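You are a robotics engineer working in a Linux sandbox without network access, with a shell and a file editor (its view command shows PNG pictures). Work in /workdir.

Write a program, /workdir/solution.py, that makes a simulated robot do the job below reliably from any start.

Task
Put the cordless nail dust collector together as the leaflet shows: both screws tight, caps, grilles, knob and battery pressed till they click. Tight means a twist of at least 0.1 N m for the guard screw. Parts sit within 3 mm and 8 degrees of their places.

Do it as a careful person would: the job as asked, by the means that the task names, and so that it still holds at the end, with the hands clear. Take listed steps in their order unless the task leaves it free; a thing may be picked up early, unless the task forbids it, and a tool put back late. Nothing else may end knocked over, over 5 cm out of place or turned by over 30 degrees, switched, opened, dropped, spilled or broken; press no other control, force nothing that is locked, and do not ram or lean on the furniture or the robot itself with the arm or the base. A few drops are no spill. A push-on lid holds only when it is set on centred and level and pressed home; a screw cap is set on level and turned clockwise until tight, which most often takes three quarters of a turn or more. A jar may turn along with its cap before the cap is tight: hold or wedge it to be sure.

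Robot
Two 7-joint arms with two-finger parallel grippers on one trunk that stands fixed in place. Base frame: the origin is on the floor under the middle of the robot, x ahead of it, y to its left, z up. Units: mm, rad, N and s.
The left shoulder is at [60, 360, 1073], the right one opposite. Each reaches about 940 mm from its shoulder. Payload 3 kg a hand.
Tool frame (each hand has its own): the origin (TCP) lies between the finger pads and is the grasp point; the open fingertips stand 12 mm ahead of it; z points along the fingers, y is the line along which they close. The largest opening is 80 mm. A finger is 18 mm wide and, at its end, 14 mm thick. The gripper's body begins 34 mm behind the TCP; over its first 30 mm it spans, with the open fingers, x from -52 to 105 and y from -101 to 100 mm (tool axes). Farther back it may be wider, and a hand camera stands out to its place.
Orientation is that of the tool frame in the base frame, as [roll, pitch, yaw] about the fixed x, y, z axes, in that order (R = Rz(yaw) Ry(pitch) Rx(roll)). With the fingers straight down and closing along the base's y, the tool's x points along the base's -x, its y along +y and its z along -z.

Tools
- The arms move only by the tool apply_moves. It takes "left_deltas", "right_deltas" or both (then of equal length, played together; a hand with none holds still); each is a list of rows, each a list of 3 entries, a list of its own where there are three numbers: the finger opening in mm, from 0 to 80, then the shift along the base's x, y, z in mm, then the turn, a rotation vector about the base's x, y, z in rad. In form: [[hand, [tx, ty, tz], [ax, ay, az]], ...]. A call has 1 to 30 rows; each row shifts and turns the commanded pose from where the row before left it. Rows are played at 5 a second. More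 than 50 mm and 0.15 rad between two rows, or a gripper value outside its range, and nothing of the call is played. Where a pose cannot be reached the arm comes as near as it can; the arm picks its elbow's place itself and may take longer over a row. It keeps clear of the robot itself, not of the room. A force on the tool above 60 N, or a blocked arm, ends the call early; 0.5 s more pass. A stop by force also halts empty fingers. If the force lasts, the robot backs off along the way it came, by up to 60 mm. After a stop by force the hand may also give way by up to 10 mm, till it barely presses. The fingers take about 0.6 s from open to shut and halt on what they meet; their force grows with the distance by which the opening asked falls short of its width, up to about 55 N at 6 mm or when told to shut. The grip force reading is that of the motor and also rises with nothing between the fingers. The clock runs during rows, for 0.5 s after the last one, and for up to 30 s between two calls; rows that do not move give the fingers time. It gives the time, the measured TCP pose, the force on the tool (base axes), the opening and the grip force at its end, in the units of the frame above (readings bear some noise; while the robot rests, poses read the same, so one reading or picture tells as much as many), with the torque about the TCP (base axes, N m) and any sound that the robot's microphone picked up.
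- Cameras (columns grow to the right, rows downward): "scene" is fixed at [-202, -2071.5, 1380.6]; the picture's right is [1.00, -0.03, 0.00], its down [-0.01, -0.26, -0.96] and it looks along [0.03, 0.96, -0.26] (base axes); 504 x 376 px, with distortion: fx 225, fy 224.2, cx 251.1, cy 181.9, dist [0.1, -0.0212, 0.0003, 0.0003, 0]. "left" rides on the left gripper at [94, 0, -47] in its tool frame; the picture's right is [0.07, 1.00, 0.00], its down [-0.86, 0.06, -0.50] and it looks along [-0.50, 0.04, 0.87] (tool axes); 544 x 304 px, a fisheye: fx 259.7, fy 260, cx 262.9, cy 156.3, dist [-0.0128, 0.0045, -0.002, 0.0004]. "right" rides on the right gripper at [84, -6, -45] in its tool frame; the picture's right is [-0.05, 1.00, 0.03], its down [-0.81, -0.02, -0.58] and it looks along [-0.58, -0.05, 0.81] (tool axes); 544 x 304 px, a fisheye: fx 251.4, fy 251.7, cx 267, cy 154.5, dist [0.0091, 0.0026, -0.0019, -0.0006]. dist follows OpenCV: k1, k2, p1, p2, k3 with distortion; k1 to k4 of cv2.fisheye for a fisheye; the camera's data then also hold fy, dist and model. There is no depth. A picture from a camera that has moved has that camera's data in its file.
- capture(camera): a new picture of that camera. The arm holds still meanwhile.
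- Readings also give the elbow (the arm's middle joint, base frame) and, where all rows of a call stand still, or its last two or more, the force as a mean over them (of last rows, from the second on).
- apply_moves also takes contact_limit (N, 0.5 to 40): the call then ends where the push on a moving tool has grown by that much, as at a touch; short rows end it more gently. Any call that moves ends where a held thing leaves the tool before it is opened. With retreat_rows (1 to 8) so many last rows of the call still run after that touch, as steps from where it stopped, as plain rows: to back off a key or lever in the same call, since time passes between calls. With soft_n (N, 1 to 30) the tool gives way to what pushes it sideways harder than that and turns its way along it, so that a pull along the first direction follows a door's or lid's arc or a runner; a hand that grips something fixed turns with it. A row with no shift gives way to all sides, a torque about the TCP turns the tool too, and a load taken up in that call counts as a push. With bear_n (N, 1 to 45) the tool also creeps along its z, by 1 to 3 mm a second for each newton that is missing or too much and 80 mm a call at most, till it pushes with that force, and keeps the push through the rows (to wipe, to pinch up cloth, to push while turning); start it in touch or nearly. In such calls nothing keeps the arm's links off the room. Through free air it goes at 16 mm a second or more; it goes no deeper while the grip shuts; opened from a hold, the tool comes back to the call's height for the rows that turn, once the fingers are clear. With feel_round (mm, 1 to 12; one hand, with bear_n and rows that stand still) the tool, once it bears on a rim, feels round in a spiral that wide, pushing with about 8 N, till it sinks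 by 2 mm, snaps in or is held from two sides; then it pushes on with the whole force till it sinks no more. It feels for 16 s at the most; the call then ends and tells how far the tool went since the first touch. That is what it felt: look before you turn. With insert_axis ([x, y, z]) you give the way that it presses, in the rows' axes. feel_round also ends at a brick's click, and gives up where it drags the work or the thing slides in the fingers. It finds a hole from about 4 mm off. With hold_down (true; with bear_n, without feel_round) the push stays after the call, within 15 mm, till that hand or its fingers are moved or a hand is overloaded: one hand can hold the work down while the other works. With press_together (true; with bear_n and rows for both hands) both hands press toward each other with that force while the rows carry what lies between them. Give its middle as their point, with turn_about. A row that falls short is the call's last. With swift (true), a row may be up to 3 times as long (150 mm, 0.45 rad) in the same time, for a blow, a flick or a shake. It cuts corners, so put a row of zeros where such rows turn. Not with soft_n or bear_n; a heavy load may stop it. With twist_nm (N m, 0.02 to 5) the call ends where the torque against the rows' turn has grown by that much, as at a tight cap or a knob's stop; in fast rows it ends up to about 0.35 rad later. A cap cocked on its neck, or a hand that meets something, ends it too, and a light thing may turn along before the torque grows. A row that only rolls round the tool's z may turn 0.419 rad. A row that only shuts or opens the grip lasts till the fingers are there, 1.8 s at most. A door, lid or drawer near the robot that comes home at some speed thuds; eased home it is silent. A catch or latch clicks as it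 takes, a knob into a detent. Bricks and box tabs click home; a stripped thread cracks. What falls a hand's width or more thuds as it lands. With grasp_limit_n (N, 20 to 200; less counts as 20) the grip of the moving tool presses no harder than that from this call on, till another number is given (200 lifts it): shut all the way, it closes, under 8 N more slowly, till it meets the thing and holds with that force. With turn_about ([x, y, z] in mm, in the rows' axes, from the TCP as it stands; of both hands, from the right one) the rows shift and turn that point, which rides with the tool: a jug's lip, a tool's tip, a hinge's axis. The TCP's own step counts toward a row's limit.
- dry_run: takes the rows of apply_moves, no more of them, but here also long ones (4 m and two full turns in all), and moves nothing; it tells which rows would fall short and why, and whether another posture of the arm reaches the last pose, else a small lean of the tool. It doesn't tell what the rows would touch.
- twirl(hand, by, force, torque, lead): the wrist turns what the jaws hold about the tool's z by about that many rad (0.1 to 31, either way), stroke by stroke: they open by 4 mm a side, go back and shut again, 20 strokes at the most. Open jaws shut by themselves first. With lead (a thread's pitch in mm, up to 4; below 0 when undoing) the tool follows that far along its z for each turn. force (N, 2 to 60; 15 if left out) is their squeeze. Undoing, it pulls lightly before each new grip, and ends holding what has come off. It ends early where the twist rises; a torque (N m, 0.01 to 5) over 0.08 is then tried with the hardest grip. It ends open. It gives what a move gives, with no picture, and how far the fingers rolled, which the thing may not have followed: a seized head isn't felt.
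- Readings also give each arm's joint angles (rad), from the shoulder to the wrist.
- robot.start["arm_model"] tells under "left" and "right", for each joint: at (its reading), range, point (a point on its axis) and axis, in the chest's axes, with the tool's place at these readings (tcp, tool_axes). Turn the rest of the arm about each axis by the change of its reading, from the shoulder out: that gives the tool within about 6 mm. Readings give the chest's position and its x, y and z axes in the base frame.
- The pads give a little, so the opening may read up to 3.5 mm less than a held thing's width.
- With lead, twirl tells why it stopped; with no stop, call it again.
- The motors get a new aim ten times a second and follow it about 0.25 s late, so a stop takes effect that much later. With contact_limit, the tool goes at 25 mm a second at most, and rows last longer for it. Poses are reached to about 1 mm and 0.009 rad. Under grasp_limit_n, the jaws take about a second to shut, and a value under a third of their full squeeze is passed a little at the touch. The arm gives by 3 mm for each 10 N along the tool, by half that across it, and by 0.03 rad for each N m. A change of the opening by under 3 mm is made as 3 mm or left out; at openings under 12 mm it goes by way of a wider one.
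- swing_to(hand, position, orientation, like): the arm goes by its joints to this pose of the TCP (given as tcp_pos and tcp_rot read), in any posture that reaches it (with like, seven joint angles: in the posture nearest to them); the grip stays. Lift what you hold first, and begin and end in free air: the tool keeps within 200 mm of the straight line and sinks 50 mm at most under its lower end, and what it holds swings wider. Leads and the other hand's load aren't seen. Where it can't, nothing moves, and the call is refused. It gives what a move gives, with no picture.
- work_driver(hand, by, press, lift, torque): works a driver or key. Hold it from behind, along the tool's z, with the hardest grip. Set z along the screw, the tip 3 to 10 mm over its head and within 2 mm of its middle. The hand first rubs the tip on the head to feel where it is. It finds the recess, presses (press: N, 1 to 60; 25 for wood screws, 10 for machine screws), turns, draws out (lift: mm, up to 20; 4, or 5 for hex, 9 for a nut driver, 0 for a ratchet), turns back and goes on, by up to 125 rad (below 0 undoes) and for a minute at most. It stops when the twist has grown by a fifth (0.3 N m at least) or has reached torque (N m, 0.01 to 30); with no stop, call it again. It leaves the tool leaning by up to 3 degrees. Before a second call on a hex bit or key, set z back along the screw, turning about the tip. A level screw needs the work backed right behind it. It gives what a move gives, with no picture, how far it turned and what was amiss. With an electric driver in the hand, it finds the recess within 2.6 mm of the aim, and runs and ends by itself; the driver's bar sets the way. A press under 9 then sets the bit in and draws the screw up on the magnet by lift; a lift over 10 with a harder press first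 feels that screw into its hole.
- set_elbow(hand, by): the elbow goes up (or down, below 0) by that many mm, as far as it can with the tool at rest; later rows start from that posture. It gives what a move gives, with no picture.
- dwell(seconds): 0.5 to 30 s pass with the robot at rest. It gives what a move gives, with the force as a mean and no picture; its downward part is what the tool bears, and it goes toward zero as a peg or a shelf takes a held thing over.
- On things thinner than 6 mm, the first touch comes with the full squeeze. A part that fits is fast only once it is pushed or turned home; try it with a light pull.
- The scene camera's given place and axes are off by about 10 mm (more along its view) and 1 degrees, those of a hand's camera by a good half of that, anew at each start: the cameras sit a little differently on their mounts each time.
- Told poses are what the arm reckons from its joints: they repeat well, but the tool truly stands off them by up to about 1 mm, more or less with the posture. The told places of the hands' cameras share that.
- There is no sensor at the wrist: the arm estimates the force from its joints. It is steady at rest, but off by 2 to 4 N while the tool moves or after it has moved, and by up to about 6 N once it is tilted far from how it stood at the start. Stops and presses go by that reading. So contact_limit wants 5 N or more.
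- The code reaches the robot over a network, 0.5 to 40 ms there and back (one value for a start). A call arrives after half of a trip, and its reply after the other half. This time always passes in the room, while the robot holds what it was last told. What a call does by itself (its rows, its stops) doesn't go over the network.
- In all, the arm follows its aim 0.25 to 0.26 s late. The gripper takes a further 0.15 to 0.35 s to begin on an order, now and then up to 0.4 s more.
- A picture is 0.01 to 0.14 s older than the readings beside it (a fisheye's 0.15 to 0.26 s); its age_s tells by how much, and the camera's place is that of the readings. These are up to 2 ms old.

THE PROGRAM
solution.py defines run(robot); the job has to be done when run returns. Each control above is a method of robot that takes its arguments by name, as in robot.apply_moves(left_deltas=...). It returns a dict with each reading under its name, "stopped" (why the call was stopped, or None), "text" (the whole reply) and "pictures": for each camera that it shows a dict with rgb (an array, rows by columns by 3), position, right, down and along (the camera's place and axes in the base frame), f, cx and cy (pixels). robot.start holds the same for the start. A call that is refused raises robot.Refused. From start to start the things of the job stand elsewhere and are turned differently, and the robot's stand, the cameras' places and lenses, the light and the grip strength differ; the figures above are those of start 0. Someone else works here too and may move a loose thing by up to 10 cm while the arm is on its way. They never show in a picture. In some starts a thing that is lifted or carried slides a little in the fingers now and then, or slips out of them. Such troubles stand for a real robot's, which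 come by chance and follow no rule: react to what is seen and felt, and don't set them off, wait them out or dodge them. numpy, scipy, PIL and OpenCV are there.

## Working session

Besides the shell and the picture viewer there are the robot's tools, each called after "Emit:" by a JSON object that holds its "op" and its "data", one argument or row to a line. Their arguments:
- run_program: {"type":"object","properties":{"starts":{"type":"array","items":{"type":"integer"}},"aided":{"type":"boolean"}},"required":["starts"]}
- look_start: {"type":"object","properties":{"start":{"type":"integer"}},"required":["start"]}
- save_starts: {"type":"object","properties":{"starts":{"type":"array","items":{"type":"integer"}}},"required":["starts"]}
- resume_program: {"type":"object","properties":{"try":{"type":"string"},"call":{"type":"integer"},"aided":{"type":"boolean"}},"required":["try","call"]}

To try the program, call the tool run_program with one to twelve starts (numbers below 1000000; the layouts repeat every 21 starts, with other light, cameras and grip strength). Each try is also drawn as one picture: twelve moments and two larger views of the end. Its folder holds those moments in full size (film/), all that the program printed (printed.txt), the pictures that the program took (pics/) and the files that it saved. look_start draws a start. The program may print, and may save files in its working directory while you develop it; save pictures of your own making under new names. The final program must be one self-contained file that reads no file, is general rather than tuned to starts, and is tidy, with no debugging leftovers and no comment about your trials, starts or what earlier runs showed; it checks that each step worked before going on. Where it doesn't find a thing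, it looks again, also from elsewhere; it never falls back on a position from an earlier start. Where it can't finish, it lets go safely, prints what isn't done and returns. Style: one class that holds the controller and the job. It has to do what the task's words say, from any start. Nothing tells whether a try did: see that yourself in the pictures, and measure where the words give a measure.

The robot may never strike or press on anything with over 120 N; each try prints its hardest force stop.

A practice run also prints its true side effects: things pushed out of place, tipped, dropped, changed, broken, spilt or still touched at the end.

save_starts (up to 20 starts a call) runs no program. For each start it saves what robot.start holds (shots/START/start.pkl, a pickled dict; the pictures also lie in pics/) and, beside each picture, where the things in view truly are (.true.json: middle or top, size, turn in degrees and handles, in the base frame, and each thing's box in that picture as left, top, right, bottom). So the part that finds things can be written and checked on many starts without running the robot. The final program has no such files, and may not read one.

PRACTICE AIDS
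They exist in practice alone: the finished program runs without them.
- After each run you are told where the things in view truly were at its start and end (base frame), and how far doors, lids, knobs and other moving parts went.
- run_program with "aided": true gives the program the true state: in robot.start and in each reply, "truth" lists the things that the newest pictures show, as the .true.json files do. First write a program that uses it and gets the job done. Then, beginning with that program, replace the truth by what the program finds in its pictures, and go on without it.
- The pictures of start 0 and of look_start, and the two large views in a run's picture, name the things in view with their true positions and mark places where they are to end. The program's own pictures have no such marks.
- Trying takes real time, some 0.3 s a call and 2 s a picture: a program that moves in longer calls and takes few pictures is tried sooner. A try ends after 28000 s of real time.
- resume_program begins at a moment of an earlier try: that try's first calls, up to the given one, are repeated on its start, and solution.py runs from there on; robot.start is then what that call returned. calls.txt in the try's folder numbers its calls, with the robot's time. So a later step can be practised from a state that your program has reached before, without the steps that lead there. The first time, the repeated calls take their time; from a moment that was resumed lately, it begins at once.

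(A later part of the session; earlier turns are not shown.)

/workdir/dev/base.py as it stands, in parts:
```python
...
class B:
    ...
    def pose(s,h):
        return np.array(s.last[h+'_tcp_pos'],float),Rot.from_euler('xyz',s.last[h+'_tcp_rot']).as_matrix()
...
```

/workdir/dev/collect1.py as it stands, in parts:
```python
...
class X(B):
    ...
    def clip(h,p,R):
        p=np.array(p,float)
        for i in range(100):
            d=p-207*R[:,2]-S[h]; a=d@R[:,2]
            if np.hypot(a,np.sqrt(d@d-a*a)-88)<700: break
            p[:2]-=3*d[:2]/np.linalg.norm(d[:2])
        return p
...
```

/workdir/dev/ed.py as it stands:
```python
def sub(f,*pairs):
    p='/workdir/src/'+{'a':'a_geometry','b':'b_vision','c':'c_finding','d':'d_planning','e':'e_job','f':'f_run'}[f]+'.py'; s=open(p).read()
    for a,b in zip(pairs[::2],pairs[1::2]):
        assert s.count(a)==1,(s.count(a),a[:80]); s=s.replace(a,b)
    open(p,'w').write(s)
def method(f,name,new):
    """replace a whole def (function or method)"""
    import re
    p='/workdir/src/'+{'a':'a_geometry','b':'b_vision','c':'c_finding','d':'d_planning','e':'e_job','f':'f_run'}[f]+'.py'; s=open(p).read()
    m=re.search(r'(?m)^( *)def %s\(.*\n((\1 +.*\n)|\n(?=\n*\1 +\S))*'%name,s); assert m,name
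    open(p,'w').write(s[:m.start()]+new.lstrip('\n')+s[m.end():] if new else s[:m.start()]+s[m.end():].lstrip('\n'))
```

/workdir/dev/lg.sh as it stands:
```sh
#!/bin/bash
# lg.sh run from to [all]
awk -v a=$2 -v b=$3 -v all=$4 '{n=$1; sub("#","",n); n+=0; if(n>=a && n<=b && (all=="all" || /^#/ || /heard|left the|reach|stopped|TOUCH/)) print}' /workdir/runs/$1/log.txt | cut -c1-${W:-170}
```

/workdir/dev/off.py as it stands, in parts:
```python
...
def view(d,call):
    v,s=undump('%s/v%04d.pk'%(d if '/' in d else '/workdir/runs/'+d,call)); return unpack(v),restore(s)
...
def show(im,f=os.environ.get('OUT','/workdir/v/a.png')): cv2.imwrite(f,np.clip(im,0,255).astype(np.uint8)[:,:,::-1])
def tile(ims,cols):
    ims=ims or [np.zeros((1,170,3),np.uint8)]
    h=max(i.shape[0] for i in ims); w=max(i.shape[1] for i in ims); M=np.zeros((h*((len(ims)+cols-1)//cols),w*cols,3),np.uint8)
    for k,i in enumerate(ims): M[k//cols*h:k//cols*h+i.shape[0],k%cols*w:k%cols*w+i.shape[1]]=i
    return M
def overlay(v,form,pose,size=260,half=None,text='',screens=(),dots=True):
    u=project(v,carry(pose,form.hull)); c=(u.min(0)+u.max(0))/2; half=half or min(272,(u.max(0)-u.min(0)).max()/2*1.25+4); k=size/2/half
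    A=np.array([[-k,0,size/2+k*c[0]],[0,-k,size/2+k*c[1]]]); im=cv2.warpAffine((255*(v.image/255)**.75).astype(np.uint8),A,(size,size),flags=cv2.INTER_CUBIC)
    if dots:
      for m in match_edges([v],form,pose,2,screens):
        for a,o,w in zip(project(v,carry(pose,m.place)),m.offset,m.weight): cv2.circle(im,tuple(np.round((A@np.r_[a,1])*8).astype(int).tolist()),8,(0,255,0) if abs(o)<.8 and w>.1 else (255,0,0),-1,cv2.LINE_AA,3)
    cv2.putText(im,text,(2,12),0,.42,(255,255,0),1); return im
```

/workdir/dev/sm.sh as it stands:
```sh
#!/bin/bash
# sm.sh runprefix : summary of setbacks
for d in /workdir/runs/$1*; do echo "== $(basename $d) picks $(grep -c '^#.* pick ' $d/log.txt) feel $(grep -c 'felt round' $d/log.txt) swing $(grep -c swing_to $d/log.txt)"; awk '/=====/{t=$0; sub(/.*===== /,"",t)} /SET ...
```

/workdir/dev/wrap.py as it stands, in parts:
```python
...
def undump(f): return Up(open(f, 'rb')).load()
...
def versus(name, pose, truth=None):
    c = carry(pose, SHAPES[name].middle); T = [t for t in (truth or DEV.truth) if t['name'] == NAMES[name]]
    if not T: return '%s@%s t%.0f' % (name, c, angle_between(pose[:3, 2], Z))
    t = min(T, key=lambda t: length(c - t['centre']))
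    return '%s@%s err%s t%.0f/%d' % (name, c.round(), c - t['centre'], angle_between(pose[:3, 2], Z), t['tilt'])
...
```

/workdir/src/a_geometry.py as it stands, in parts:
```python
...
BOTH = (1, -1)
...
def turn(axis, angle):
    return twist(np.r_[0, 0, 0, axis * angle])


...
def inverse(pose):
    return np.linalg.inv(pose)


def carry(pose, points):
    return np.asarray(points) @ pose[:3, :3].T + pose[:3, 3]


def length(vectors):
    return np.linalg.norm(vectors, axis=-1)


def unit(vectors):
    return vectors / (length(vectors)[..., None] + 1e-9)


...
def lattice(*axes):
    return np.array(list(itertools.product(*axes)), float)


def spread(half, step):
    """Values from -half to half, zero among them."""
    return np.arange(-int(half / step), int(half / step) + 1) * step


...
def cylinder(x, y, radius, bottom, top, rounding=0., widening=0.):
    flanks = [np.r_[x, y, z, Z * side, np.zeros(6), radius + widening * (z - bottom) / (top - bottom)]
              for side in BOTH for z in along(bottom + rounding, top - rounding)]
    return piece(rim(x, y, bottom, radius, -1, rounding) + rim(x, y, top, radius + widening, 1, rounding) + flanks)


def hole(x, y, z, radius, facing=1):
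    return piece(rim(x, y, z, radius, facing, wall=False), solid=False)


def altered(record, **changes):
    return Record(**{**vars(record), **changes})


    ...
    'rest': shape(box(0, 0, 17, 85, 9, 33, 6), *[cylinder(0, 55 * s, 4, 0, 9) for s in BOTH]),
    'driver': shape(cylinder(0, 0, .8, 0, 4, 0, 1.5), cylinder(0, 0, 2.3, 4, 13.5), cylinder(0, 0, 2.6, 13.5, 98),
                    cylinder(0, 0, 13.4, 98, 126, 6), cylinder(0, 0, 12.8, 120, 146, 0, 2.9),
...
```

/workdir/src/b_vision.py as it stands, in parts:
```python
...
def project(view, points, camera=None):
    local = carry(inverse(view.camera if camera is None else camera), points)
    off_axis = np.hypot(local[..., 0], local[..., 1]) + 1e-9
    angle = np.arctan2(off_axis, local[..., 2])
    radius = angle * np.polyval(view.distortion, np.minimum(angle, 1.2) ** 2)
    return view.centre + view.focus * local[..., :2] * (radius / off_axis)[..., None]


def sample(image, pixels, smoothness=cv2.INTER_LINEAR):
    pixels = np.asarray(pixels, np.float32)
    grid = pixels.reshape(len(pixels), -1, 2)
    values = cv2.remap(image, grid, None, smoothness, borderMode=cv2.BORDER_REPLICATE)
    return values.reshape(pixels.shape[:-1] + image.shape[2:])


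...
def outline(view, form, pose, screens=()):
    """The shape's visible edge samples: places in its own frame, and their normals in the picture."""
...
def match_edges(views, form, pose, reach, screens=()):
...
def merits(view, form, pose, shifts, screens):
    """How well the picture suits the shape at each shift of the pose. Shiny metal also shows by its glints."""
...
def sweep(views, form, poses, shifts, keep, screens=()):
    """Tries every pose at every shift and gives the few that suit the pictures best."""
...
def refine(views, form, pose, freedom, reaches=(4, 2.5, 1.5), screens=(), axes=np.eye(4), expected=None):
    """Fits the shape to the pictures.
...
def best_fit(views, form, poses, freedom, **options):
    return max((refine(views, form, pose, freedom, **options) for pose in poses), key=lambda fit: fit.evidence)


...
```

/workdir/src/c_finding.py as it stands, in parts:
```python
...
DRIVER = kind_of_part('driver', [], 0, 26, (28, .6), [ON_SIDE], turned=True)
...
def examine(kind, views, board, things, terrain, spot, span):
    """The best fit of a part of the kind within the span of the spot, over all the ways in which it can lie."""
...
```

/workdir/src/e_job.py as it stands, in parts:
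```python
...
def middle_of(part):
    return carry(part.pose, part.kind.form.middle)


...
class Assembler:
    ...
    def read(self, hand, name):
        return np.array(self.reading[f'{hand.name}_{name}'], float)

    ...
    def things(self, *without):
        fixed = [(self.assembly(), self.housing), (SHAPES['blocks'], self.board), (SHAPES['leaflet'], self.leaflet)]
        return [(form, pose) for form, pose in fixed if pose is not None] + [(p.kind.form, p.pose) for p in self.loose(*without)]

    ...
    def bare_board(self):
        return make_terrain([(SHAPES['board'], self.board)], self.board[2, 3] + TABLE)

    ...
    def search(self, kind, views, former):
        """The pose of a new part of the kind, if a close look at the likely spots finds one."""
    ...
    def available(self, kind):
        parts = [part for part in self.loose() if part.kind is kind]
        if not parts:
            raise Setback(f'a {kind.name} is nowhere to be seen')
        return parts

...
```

```bash
cd /workdir && dev/sm.sh 038; grep "=====" runs/038_start0/log.txt | awk '{printf "%s ", $1}'; echo; W=150 dev/lg.sh 038_start0 755 775; grep "=====" runs/038_start20/log.txt | awk '{printf "%s ", $1}'; echo; grep "^#.*\(plan\|inspect\|hemmed\|draw\).*\(cap\|screw\)" runs/038_start20/log.txt | cut -c1-140 | head -42
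```

```text
== 038_start0 picks 19 feel 2 swing 2
[fit rest 1] #784 SETBACK no hand can get at it
[fit rest 1] #810 SETBACK no hand can get at it
[fit rest 1] #836 SETBACK no hand can get at it
== 038_start20 picks 11 feel 4 swing 1
[fit cap 2] #209 SETBACK it does not go in
[fit screw 2] #373 SETBACK no hand can get at it
[fit screw 2] #403 SETBACK no hand can get at it
[fit screw 2] #435 SETBACK no hand can get at it
#0 #43 #43 #43 #63 #85 #117 #152 #190 #266 #343 #546 #550 #586 #622 #650 #681 #744 #779 #836 
#755 held 0.63 28 [ 1.  -0.1 -0.1] [ 0.3  0.8 -0. ] knob@[ 799. -148.  822.] err[-0.8 -1.3  0.3] t1/0
#755 housing 5 0.69 [ 0.3  0.2 -0.2 -0.   0.   0.3] housing@[ 725. -212.  757.] err[0.5 0.4 0.3] t0/0
#757 held 0.68 57 [ 0.  0. -0.] [ 0.1  0.1 -0. ] knob@[ 800. -147.  798.] err[-1.4 -1.   0.2] t0/1
#757 housing 5 0.68 [ 0.1  0.   0.  -0.1  0.1  0.1] housing@[ 726. -212.  757.] err[0.5 0.4 0.5] t0/0
  759 r n7 t1318/2360 [ 800.4 -146.7  802. ] F [-1. -3.  0.] M0.09 w24.3/55 conta=7 TOUCH5
#759 lowered [0.6 0.1 9.2] of 9.50
#763 pushed [0.1 0.1 9.2]
  764 r n3 t1324/2380 [ 798.6 -147.2  793.3] F [-2. -1.  2.] M0.00 w24.3/55 bear_=12 feel_=3 the right tool went since the first touch: [-2.1, -0.6, -
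#764 felt round [-1.2 -0.4  0.5]
#767 housing 5 0.66 [-0.1 -0.5 -0.9 -0.1 -0.   0.3] housing@[ 725. -212.  757.] err[ 0.4 -0.1 -0.4] t0/0
#767 seated 0.80 35 [-1.  -0.4 -0.  -0.1 -0.3 -0. ] knob@[ 799. -147.  782.] err[ 0.2 -0.1 -1.2] t0/0
  770 r n8 t1332/2392 [ 799.4 -147.4  803. ] F [-1. -2.  1.] M0.10 w0.0/38 conta=6 TOUCH6
#0 #44 #100 #100 #120 #140 #165 #285 #307 #368 #435 
#40 inspect 0.79 screw@[866. -33. 740.] err[-0.9  0.4 -0.7] t74/74
#44 inspect 0.70 screw@[552. -34. 728.] err[-0.7 -0.4 -0.7] t74/74
#44 draw 90 [94.2 70.5 63.4 61.9 27.4 27.9 29.5] cap cap screw
#48 inspect 0.85 cap@[560.  42. 729.] err[-0.4 -0.1 -1.2] t0/0
#48 plan cap 7.73 right 8 [ -81. -332.  -41.] <[553.  42. 741.] [ -0. -44.] 180> <[ 687. -391.  755.] [15. 30.] -27>
#64 inspect 0.83 cap@[537. 243. 729.] err[ 0.3 -0.8 -1.3] t180/180
#64 plan cap 19.08 left 22 [-136.  408.  -31.] <[531. 240. 741.] [ 21. -39.] -151> <[591. 345. 756.] [12. 23.] 153>
#78 inspect 0.64 screw@[553. -34. 728.] err[-0.3  0.  -0.7] t74/74
#78 plan screw 10.76 left 10 [ 16. 320. -40.] <[555. -35. 737.] [0. 0.] 7> <[736. 262. 749.] [-0.  0.] -117>
#100 hemmed? screw inf inf
#140 plan cap 0.45 right 2 direct <[ 602. -394.  751.] [-2. 10.] 13> <[670. -97. 782.] [-10.   3.] 74>
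#140 plan cap 8.93 left 10 [-44. 289. -41.] <[489. 348. 752.] [-15. -30.] -27> <[602. 223. 754.] [46.  3.] -87>
#145 inspect 0.83 cap@[ 606. -394.  741.] err[-0.1 -0.  -0.9] t0/0
#145 plan cap 0.46 right 2 direct <[ 607. -394.  751.] [-2. 10.] 9> <[670. -97. 782.] [-10.   3.] 74>
#170 inspect 0.62 cap@[506. 340. 745.] err[ 1.1 -0.4 -0.1] t90/84
#170 plan cap 9.13 left 9 direct <[517. 335. 751.] [18. 42.] -23> <[665. -10. 783.] [-44.  -3.] -87>
#239 inspect 0.80 screw@[784. -37. 740.] err[-1.   0.5 -0.7] t74/74
#244 inspect 0.82 screw@[657. 257. 740.] err[ 1.7  0.1 -0.7] t74/74
#248 inspect 0.69 cap@[604. 226. 745.] err[ 0.7  0.2 -0.1] t90/84
#248 plan cap 9.27 left 12 [-49. 287. -39.] <[595. 230. 752.] [ -9. -20.] -23> <[599. 225. 755.] [21. 43.] -27>
#262 inspect 0.83 cap@[596. 226. 741.] err[ 0.1  0.5 -1. ] t0/0
#262 plan cap 0.00 left 0 direct <[596. 226. 750.] [ 0. -0.] -60> <[665. -16. 781.] [-0. -0.] -47>
#307 plan screw inf left 0 direct <[799. -31. 745.] [-24.  70.] 19> <[662.  37. 802.] [-0. -0.] -67>
#307 plan screw 2.59 left 2 direct <[650. 248. 749.] [-0.  0.] 56> <[663.  42. 799.] [-74.   8.] 83>
#311 inspect 0.85 screw@[656. 257. 740.] err[ 1.3  0.1 -0.7] t74/74
#311 plan screw 2.59 left 2 direct <[650. 248. 749.] [-0.  0.] 56> <[663.  42. 799.] [-74.   8.] 83>
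#373 inspect 0.79 screw@[785. -36. 740.] err[-0.2  0.9 -0.7] t74/74
#373 plan screw inf left 0 direct <[799. -29. 745.] [-32.  67.] 26> <[ 674. -152.  802.] [ 0. -0.] 3>
#373 plan screw inf left 0 direct <[799. -29. 745.] [-32.  67.] 26> <[ 674. -152.  802.] [ 0. -0.] 3>
#373 plan screw inf left 0 direct <[799. -29. 745.] [-32.  67.] 26> <[ 674. -152.  802.] [ 0. -0.] 3>
#373 plan screw inf left 0 direct <[799. -29. 745.] [-32.  67.] 26> <[ 674. -152.  802.] [ 0. -0.] 3>
#399 inspect 0.77 screw@[784. -36. 740.] err[-0.6  0.9 -0.7] t74/74
#403 inspect 0.76 screw@[784. -37. 740.] err[-0.6  0.1 -0.7] t74/74
#403 plan screw inf left 0 direct <[799. -31. 745.] [-28.  69.] 22> <[ 675. -152.  802.] [ 0. -0.] 3>
#403 plan screw inf left 0 direct <[799. -31. 745.] [-28.  69.] 22> <[ 675. -152.  802.] [ 0. -0.] 3>
#403 plan screw inf left 0 direct <[799. -31. 745.] [-28.  69.] 22> <[ 675. -152.  802.] [ 0. -0.] 3>
#403 plan screw inf left 0 direct <[799. -31. 745.] [-28.  69.] 22> <[ 675. -152.  802.] [ 0. -0.] 3>
#431 inspect 0.77 screw@[784. -37. 740.] err[-0.6  0.1 -0.7] t74/74
#435 inspect 0.87 screw@[784. -36. 740.] err[-0.6  0.9 -0.7] t74/74
#435 plan screw inf left 0 direct <[798. -29. 745.] [-32.  67.] 26> <[ 675. -152.  802.] [ 0. -0.] 3>
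#435 plan screw inf left 0 direct <[798. -29. 745.] [-32.  67.] 26> <[ 675. -152.  802.] [ 0. -0.] 3>
#435 plan screw inf left 0 direct <[798. -29. 745.] [-32.  67.] 26> <[ 675. -152.  802.] [ 0. -0.] 3>
```

```bash
cd /workdir && cat > dev/t29.py <<'E'
"""held error in the tool frame, and housing error at the same time"""
exec(open('/workdir/dev/off.py').read())
for d in sum((sorted(glob.glob('runs/%s*'%p)) for p in sys.argv[1:]),[]):
    R={}; L=open(d+'/log.txt').read().split('\n')
    for i,l in enumerate(L):
        m=re.match(r'#(\d+) held .*? (\w+)@.*err\[(.*?)\]',l)
        if m and m[2] in('cap','knob','fan','screw','filter','grille'):
            v,s=undump('%s/v%04d.pk'%(d,int(m[1]))); e=np.array(m[3].split(),float); h=re.search(r'err\[(.*?)\]',L[i+1])
            if v['tool'][2,2]<-.9 and length(e)<5 and h: R.setdefault(v['hand'],[]).append(np.r_[e@v['tool'][:3,:3],np.array(h[1].split(),float)@v['tool'][:3,:3]])
    for h,r in R.items(): print(d[5:],h,len(r),np.mean(r,0).round(1),np.std(r,0).round(1)[:3])
E
python3 dev/t29.py 032 036 037 038; W=230 dev/lg.sh 038_start0 343 546 | grep -v "housing\|TOUCH" | cut -c1-200
```

```text
037_start4 right 14 [ 0.6 -0.3 -0.8  0.2 -0.6  0.2] [0.6 0.3 1. ]
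037_start4 left 4 [-1.3 -0.4  0.4 -0.8 -0.4 -0.1] [0.5 0.4 0.7]
037_start6 right 6 [ 0.7  0.   0.1 -0.2  0.1  0.5] [0.6 0.3 0.3]
037_start6 left 2 [-0.3  0.7 -0.3 -0.1  0.3  0.3] [0.3 0.1 0.1]
038_start0 right 16 [ 0.5  0.1 -0.1 -0.1  0.1  0. ] [0.6 0.4 0.4]
038_start20 right 4 [-0.   0.2  0.8 -0.2  0.6  0.8] [0.1 0.4 0.4]
038_start20 left 4 [ 0.1  0.1  0.8  0.3 -0.   1.3] [0.3 0.1 0.1]
#343 proud -0.07
#343 ===== tighten the screws
#348 inspect 0.68 driver@[ 589. -487.  743.] err[ 0.3  3.8 -2.8] t88/0
#352 inspect 0.62 driver@[ 589. -489.  743.] err[ 0.1  1.6 -3.1] t85/0
#352 plan driver 1.22 right 1 direct <[ 594. -418.  751.] [-36.  -0.] 84> <[ 740. -124.  955.] [48. 14.] 106>
#354 pick driver right <[ 594. -418.  751.] [-36.  -0.] 84> 0.53 85 [-0.8  1.7  0.5] driver@[ 589. -489.  743.] err[ 0.1  1.6 -3.1] t85/0
#363 tip 0.44 [-5.6 -0.   1.6] [-1.3 -0.4  0. ] driver@[ 733. -120.  907.] err[-7.6  5.2  2.5] t2/85
#387 twists 0.12 0.11 0.03 0.09 -0.05 -0.14 -0.11 -0.07 -0.08 0.02 -0.17 -0.13 0.07 -0.19 -0.14 -0.11 0.01 -0.05 0.00 -0.10 0.08 [ 0.7  0.6 -0.3  1.6  2.7 -0.  -2.5]
#394 tip 0.49 [0.  1.7 1.8] [ 0.7 -0.1  0. ] driver@[ 737. -123.  907.] err[-7.6  5.4  4.9] t1/86
#419 twists 0.00 0.13 0.06 -0.07 -0.11 -0.03 -0.05 0.05 0.04 -0.03 -0.12 -0.33 -0.16 -0.08 -0.04 -0.03 -0.08 0.08 -0.07 0.11 -0.01 [ 0.7  0.6 -0.3  1.7  2.5 -0.  -2.3]
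#428 tip 0.51 [ 7.8 -8.9  0.3] [-2.5 -0.9 -0. ] driver@[ 744. -126.  905.] err[-2.1  0.3  4.6] t3/87
#452 twists -0.03 -0.02 0.20 0.11 -0.01 -0.08 0.02 -0.10 0.02 -0.05 0.05 -0.07 -0.10 -0.23 -0.08 -0.03 0.02 0.05 0.13 0.02 0.06 [ 0.8  0.6 -0.4  1.7  2.6  0.  -2.4]
#459 tip 0.45 [-1.2 -1.3  3.3] [ 2.9  0.9 -0. ] driver@[ 738. -127.  908.] err[-1.3 -6.7  8.1] t3/90
#483 twists 0.17 0.05 0.03 -0.01 0.13 0.11 0.07 -0.10 -0.18 -0.15 0.02 0.02 -0.13 0.03 0.08 -0.04 -0.08 0.00 0.03 0.03 0.13 [ 0.7  0.6 -0.3  1.6  2.3 -0.1 -2.1]
#490 tip 0.61 [-0.3  8.  -3.2] [ 0.2  0.2 -0. ] driver@[ 737. -113.  902.] err[-2.1  2.   5.5] t0/87
#508 eased -0.11
#508 twists -0.02 -0.12 -0.08 -0.02 -0.06 0.01 -0.10 0.01 -0.06 -0.20 0.02 0.28 0.34 0.59 [ 0.3  0.5  0.   1.9  1.6  0.3 -1.9]
#517 tip 0.61 [-0.  -1.8 -0. ] [-0.3  0.2  0. ] driver@[ 723. -309.  905.] err[-1.8  0.3  4.6] t0/87
#540 eased -0.13
#540 twists -0.03 -0.19 -0.09 0.08 0.03 -0.03 0.04 0.01 -0.02 -0.06 -0.01 -0.16 -0.05 -0.14 0.03 0.29 0.34 0.44 [ 0.1  0.4 -0.   2.   1.7  0.4 -2.1]
#546 ===== lay the screwdriver back
```

```bash
cd /workdir && cat > dev/t30.py <<'E'
"""driver tip views"""
exec(open('/workdir/dev/off.py').read())
def tips(pref):
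  for d in sum((sorted(glob.glob('/workdir/runs/%s*'%p)) for p in pref),[]):
    calls=sorted(int(f[-7:-3]) for f in glob.glob(d+'/v*.pk'))
    for m in re.finditer(r'(?m)^#(\d+) tip (\S+)',open(d+'/log.txt').read()):
        c=[k for k in calls if k<=int(m[1])][-2:]; V=[view(d,k) for k in c]; a=V[1][1]; hand=[h for h in a.hands if h.load][0]
        yield d[14:],int(m[1]),[v for v,_ in V],a,hand
if __name__=='__main__':
  ims=[]
  for d,c,views,a,hand in tips(['038_start0']):
    if c in(363,459,490):
        tool,driver=a.tool(hand),hand.load
        poses = sweep(views, DRIVER.form, [tool @ turn(X, p) @ turn(Y, b) @ driver.held for p in spread(3, 3) for b in spread(9, 3)], lattice(spread(8, .8), spread(8, .8), spread(6, 2)), 3)
        fit = best_fit(views, DRIVER.form, poses, (5, 5, 3, 3, 3, .1))
        ims+=[overlay(v,DRIVER.form,fit.pose,480,text=str(c)) for v in views]
  show(tile(ims[0::2]+ims[1::2],3))
E
python3 dev/t30.py
```

```text
(no output)
```

View /workdir/v/a.png

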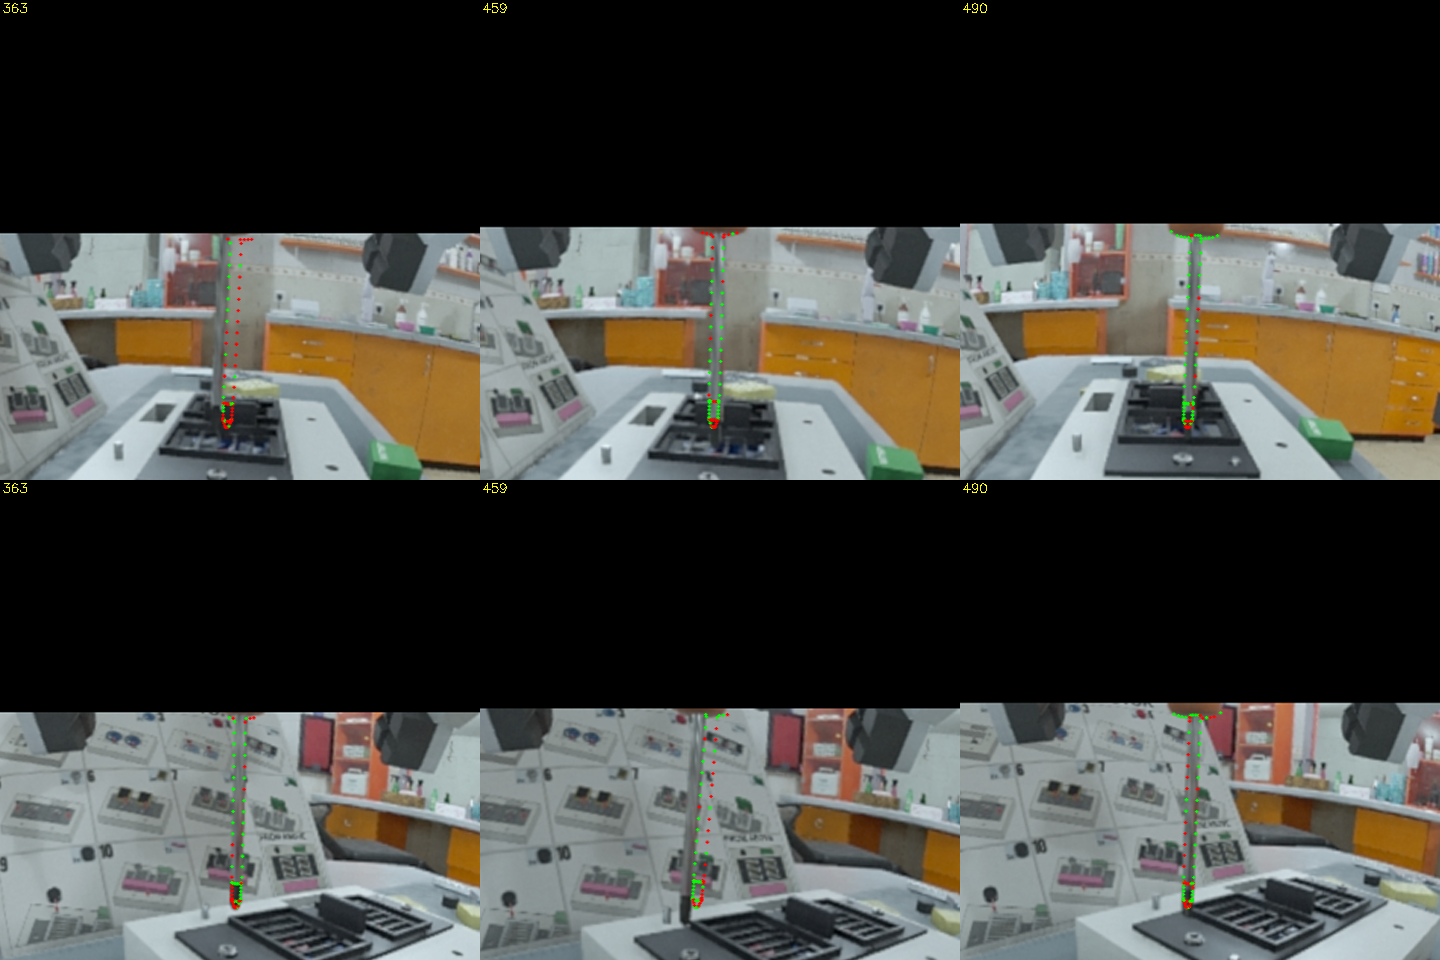

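```bash
cd /workdir && cat > /tmp/t.py <<'E'
__name__='x'; exec(open('/workdir/dev/t30.py').read()); __name__='__main__'
for d,c,views,a,hand in tips(['036','037','038']):
    tool,driver=a.tool(hand),hand.load; t0=time.time()
    poses = sweep(views, DRIVER.form, [tool @ turn(X, p) @ turn(Y, b) @ driver.held for p in spread(6, 1.2) for b in spread(12, 1.2)], lattice(spread(5, .6), spread(5, .6), spread(6, 3)), 6)
    fit = best_fit(views, DRIVER.form, poses, (5, 5, 3, 3, 3, .1))
    print(d,c,'%.2f %.0fs'%(fit.share,time.time()-t0),['%.2f'%refine([v],DRIVER.form,fit.pose,[.01]*6,(2,)).share for v in views],(fit.pose - tool @ driver.held)[:3, 3].round(1),(carry(fit.pose,168*Z)-carry(tool@driver.held,168*Z)).round(1),versus('driver',fit.pose,views[1].truth)[-30:])
E
python3 /tmp/t.py; W=130 dev/lg.sh 038_start0 364 370 all;  W=130 dev/lg.sh 038_start0 429 435 all; W=130 dev/lg.sh 038_start0 491 496 all
```

```text
036_start4 337 0.54 2s ['0.56', '0.51'] [-3.  -0.2  3. ] [-2.8  1.7  3. ] ] err[-4.74  1.7   5.97] t1/88
036_start4 354 0.54 2s ['0.57', '0.47'] [ 0.6 -0.8 -0.8] [ 2.2 -3.1 -0.8] ] err[-2.17  0.25  5.99] t1/88
037_start4 373 0.55 2s ['0.60', '0.48'] [-5.2  1.2  2.2] [ 1.7 -3.6  2. ] ] err[-2.19 -0.62  5.77] t3/89
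037_start4 399 0.56 2s ['0.62', '0.48'] [ 0.6  0.7 -0.3] [-1.5  1.3 -0.3] ] err[-2.64  0.29  5.3 ] t1/86
038_start0 363 0.43 2s ['0.27', '0.56'] [-5.8  0.5  1.8] [-5.5  4.5  1.7] ] err[-7.54  5.24  2.72] t2/85
038_start0 394 0.54 2s ['0.49', '0.55'] [ 7.5 -4.6  3. ] [ 3.4 -3.6  3. ] ] err[-2.75  1.02  6.13] t2/86
038_start0 428 0.54 2s ['0.42', '0.62'] [-0.1 -0.6 -0.5] [ 0.7 -2.9 -0.5] ] err[-8.01  2.28  3.86] t1/87
038_start0 459 0.45 2s ['0.50', '0.38'] [-1.3 -0.7  3.4] [  1.3 -10.1   3.1] ] err[-1.38 -6.97  8.27] t3/90
038_start0 490 0.58 2s ['0.60', '0.53'] [-0.9  9.7 -3.3] [ 0.8  6.4 -3.3] ] err[-2.01  1.78  5.45] t1/87
038_start0 517 0.62 2s ['0.61', '0.59'] [ 0.2 -1.5 -0.1] [ 0.4 -0.6 -0.1] ] err[-1.84  0.3   4.56] t0/87
  364 r n2 t770/1330 [ 744.1 -129.   966.3] F [-0.  0. -0.] M-0.04 w33.0/56 
  365 r n12 t773/1335 [ 744.4 -129.3  952.2] F [0. 1. 0.] M0.09 w33.0/55 conta=6 TOUCH11
  366 r n1 t774/1337 [ 744.1 -129.4  952.2] F [0. 1. 9.] M0.08 w33.0/55 
  367 r n1 t774/1339 [ 744.5 -129.6  952.2] F [-1.  1. 11.] M0.12 w33.0/55 
  368 r n1 t775/1342 [ 743.9 -129.3  952.1] F [ 1. -1.  8.] M0.11 w33.0/55 
  369 r n1 t776/1344 [ 743.8 -129.   952.1] F [0. 1. 9.] M0.03 w33.0/55 
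  370 r n1 t776/1346 [ 743.  -130.4  952.1] F [2. 1. 9.] M0.09 w33.0/55 
  429 r n2 t854/1505 [ 740.4 -124.9  963.1] F [1. 2. 1.] M0.20 w33.0/55 
  430 r n12 t856/1510 [ 740.3 -123.8  951.8] F [-2.  3.  2.] M-0.08 w33.0/55 conta=6 TOUCH9
  431 r n1 t857/1512 [ 740.2 -124.4  951.9] F [-3.  2.  9.] M-0.03 w33.0/55 
  432 r n1 t858/1514 [ 739.9 -124.3  951.9] F [-2.  2. 11.] M-0.03 w33.0/55 
  433 r n1 t858/1517 [ 739.4 -124.9  951.8] F [-1.  2.  9.] M-0.02 w33.0/55 
  434 r n1 t859/1519 [ 738.5 -125.1  951.8] F [1. 0. 9.] M0.20 w33.0/55 
  435 r n1 t860/1522 [ 738.7 -125.6  951.8] F [-2.  2.  8.] M0.11 w33.0/55 
  491 r n2 t929/1673 [ 739.  -122.7  963.7] F [-0.  1. -2.] M-0.06 w33.0/55 
  492 r n12 t931/1678 [ 739.  -122.9  954.1] F [-0.  0.  1.] M0.00 w33.0/55 conta=6 TOUCH8
  493 r n1 t932/1680 [ 739.2 -123.1  954. ] F [-1.  0.  8.] M0.01 w33.0/55 
  494 r n1 t933/1683 [ 738.7 -123.3  954. ] F [-1.  0.  9.] M-0.02 w33.0/55 
  495 r n1 t933/1685 [ 738.3 -122.9  954.1] F [-2. -0.  7.] M-0.12 w33.0/55 
  496 r n1 t934/1688 [ 738.1 -123.   954.1] F [-1.  0.  7.] M-0.08 w33.0/55 
```

```bash
cd /workdir && cat > /tmp/t.py <<'E'
__name__='x'; exec(open('/workdir/dev/t30.py').read()); __name__='__main__'
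ims=[]
for d,c,views,a,hand in tips(['036','038']):
  if c in (337,363,428,459):
    tool,driver=a.tool(hand),hand.load; pose=tool@driver.held
    for v in views:
        side=unit(np.cross(Z,pose[:3,3]-v.camera[:3,3])); g=lattice(np.arange(110,-12,-.25),np.arange(20,-20,-.25))
        P=(carry(pose,g[:,:1]*Z)+g[:,1:]*side).reshape(488,160,3); im=np.clip(sample(v.image,project(v,P),cv2.INTER_CUBIC),0,255); im=(255*(im/255)**.75).astype(np.uint8); im[::20,70]=im[::20,90]=(0,255,0); im[440,60:100:4]=(0,255,0); ims.append(im)
show(tile(ims,8))
E
python3 /tmp/t.py
```

```text
(no output)
```

View /workdir/v/a.png

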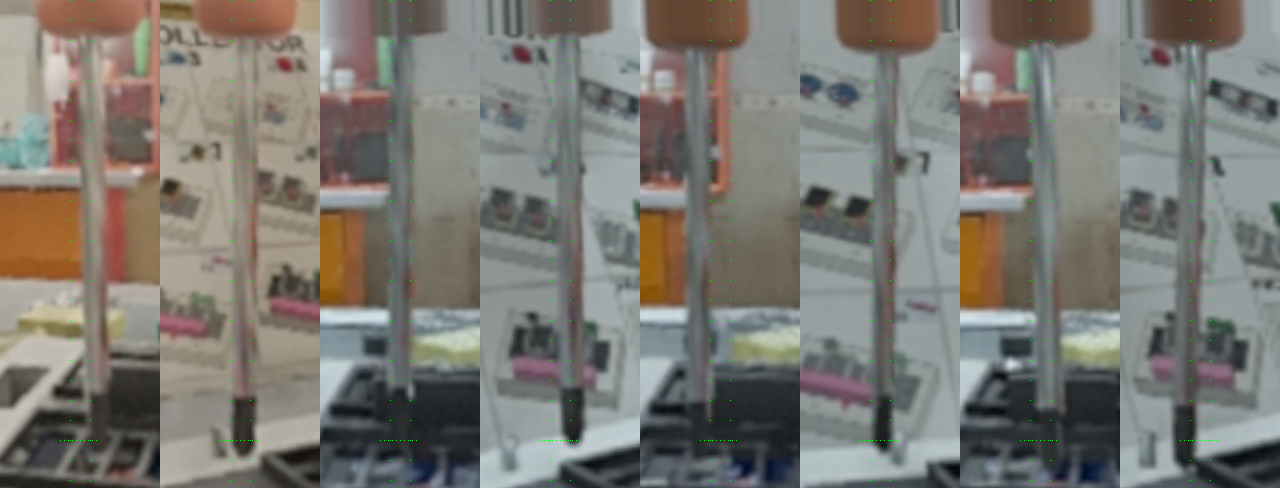

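```bash
cd /workdir && cat > /tmp/t.py <<'E'
__name__='x'; exec(open('/workdir/dev/t30.py').read()); __name__='__main__'
for d,c,views,a,hand in tips(['038']):
  if c in (363,):
    tool,driver=a.tool(hand),hand.load; nom=tool@driver.held
    print([ (v.camera[:3,3]-nom[:3,3]).round() for v in views], [len(outline(v,DRIVER.form,nom)[0]) for v in views])
    poses = sweep(views, DRIVER.form, [tool @ turn(X, p) @ turn(Y, b) @ driver.held for p in spread(6, 1.2) for b in spread(12, 1.2)], lattice(spread(5, .6), spread(5, .6), spread(6, 3)), 4)
    for p in poses+[nom]:
        f=refine(views,DRIVER.form,p,(5,5,3,3,3,.1)); print((p-nom)[:3,3],(f.pose-nom)[:3,3],'%.2f %.1f'%(f.share,f.evidence))
    for v in views:
        side=unit(np.cross(Z,nom[:3,3]-v.camera[:3,3])); print(merits(v,DRIVER.form,nom,np.arange(-8,8.1,1)[:,None]*side,()).round())
        m=match_edges([v],DRIVER.form,nom,2.5)[0]; k=(m.place[:,2]>15)&(m.place[:,2]<95); print(m.offset[k].round(1),m.weight[k].round(1))
E
python3 /tmp/t.py
```

```text
[array([ -2., 203.,  67.]), array([-156.,  129.,   67.])] [92, 97]
[-6.93  1.94  3.02] [-5.84  0.55  1.8 ] 0.43 13.3
[-7.74  2.27  3.15] [-6.97  1.26  1.99] 0.39 9.8
[-7.38  2.79  3.1 ] [-6.46  1.32  1.92] 0.41 11.4
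[-3.73 -8.31  3.48] [-4.61 -7.57  4.17] 0.42 12.0
[0. 0. 0.] [ 0.49 -2.   -0.25] 0.42 13.9
[-17. -19. -14. -15. -18. -19. -20. -12.  -8.  -8. -15. -19. -28. -32. -29. -30. -26.]
[ 0.4 -0.3 -0.4 -0.4  0.1 -0.5 -0.8  0.1  0.7  0.6  1.   0.5  0.2  1.   1.1  1.3 -0.2 -0.6  1.   0.7 -1.5  0.6  0.7  0.2  0.5 -0.4  0.  -1.4] [1.  1.  1.  1.  1.  1.  1.  1.  1.  1.  1.  1.  1.  1.  1.  1.  1.  1.  1.  0.7 1.  1.  1.  1.  1.  0.5 0.9 1. ]
[-15. -18. -20. -12.   2.   8.   3. -13. -21. -22. -18. -16. -23. -29. -25. -26. -25.]
[-0.1 -0.5 -0.5 -0.9 -0.5  0.1  0.1 -0.   1.3  2.5  0.4 -0.6 -1.   2.  -2.7 -0.9 -0.8  0.1 -0.5  1.  -0.2  1.  -2.2  0.8 -0.2  1.5 -0.6 -1.5] [1.  1.  1.  1.  1.  0.6 1.  0.9 1.  1.  1.  1.  1.  1.  1.  1.  1.  0.  0.2 0.  0.3 1.  1.  0.8 1.  1.  0.7 1. ]
```

```bash
cd /workdir && python3 - <<'E'
exec(open('/workdir/dev/ed.py').read())
sub('a',"""def hole(x, y""","""def rod(radius, bottom, top):
    \"\"\"A thin cylinder, of which only the flanks show.\"\"\"
    flanks = [np.r_[0, 0, z, Z * side, np.zeros(6), radius] for side in BOTH for z in np.arange(bottom + 1, top, 1.8)]
    return altered(cylinder(0, 0, radius, bottom, top), edges=np.array(flanks))


def hole(x, y""","cylinder(0, 0, .8, 0, 4, 0, 1.5), cylinder(0, 0, 2.3, 4, 13.5), cylinder(0, 0, 2.6, 13.5, 98),","rod(1.2, 0, 2), rod(2.4, 2, 13.5), rod(2.9, 13.5, 98),")
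E
cat > /tmp/t.py <<'E'
__name__='x'; exec(open('/workdir/dev/t30.py').read()); __name__='__main__'
for d,c,views,a,hand in tips(['036','037','038']):
    tool,driver=a.tool(hand),hand.load; t0=time.time()
    poses = sweep(views, DRIVER.form, [tool @ turn(X, p) @ turn(Y, b) @ driver.held for p in spread(6, 1.2) for b in spread(12, 1.2)], lattice(spread(5, .6), spread(5, .6), spread(8, 1.5)), 6)
    fit = best_fit(views, DRIVER.form, poses, (5, 5, 3, 3, 3, .1),reaches=(2,1.5))
    print(d,c,'%.2f %.0fs'%(fit.share,time.time()-t0),['%.2f'%refine([v],DRIVER.form,fit.pose,[.01]*6,(2,)).share for v in views],(fit.pose - tool @ driver.held)[:3, 3].round(1),(carry(fit.pose,168*Z)-carry(tool@driver.held,168*Z)).round(1),versus('driver',fit.pose,views[1].truth)[-30:])
for d,cs in (('038_start0',(346,348)),('038_start0',(350,352))):
    V=[view(d,c) for c in cs]; a=V[1][1]; p=a.available(DRIVER)[0]; V=[v for v,_ in V]; f=examine(DRIVER,V,a.board,a.things(p),a.bare_board(),middle_of(p),20); print(f.share,versus('driver',f.pose,V[1].truth),(inverse(a.board)@f.pose)[:3,3],carry(inverse(a.board)@f.pose,170*Z))
show(tile([overlay(v,DRIVER.form,f.pose,600)[150:450] for v in V],2))
E
python3 /tmp/t.py
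```

```text
036_start4 337 0.63 6s ['0.62', '0.62'] [-4.4  1.4  3.3] [-1.3 -1.1  3.3] ] err[-4.42  0.67  6.29] t1/88
036_start4 354 0.65 6s ['0.63', '0.66'] [ 0.7 -0.3 -1.7] [ 2.1 -3.  -1.7] ] err[-2.2   0.53  5.1 ] t1/88
037_start4 373 0.67 7s ['0.70', '0.63'] [-4.8  1.   1.6] [ 0.8 -2.6  1.5] ] err[-2.62 -0.11  5.29] t2/89
037_start4 399 0.67 6s ['0.72', '0.61'] [ 0.3  0.6 -0.4] [-1.6  1.9 -0.4] ] err[-2.88  0.63  5.25] t1/86
038_start0 363 0.69 5s ['0.68', '0.66'] [ 0.8 -4.8  3.8] [-1.6  0.3  3.7] ] err[-2.54  0.58  4.73] t2/85
038_start0 394 0.64 5s ['0.55', '0.69'] [ 7.7 -4.9  2.9] [ 3.9 -2.8  2.8] ] err[-2.37  1.43  5.98] t2/86
038_start0 428 0.70 5s ['0.60', '0.78'] [ 6.1 -2.8  0.4] [ 5.3 -4.1  0.4] ] err[-2.76  0.7   4.7 ] t1/87
038_start0 459 0.63 5s ['0.57', '0.67'] [-3.2  7.9  1.5] [ 3.  -3.8  1. ] ] err[-1.08  0.24  6.24] t5/90
038_start0 490 0.77 5s ['0.78', '0.73'] [-0.8  9.2 -3.1] [ 0.8  7.4 -3.1] ] err[-1.97  2.25  5.62] t1/87
038_start0 517 0.77 4s ['0.79', '0.72'] [-0.1 -1.8  0.2] [ 1.  -0.   0.2] ] err[-1.55  0.55  4.85] t0/87
0.6831542543989401 driver@[ 590. -487.  737.] err[ 0.76  3.66 -8.57] t83/0 [-120.01 -387.26  -48.75] [-119.59 -218.69  -26.73]
0.6508940160602134 driver@[ 590. -487.  739.] err[ 0.72  4.2  -7.4 ] t83/0 [-120.22 -386.88  -46.29] [-119.59 -218.05  -26.42]
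```

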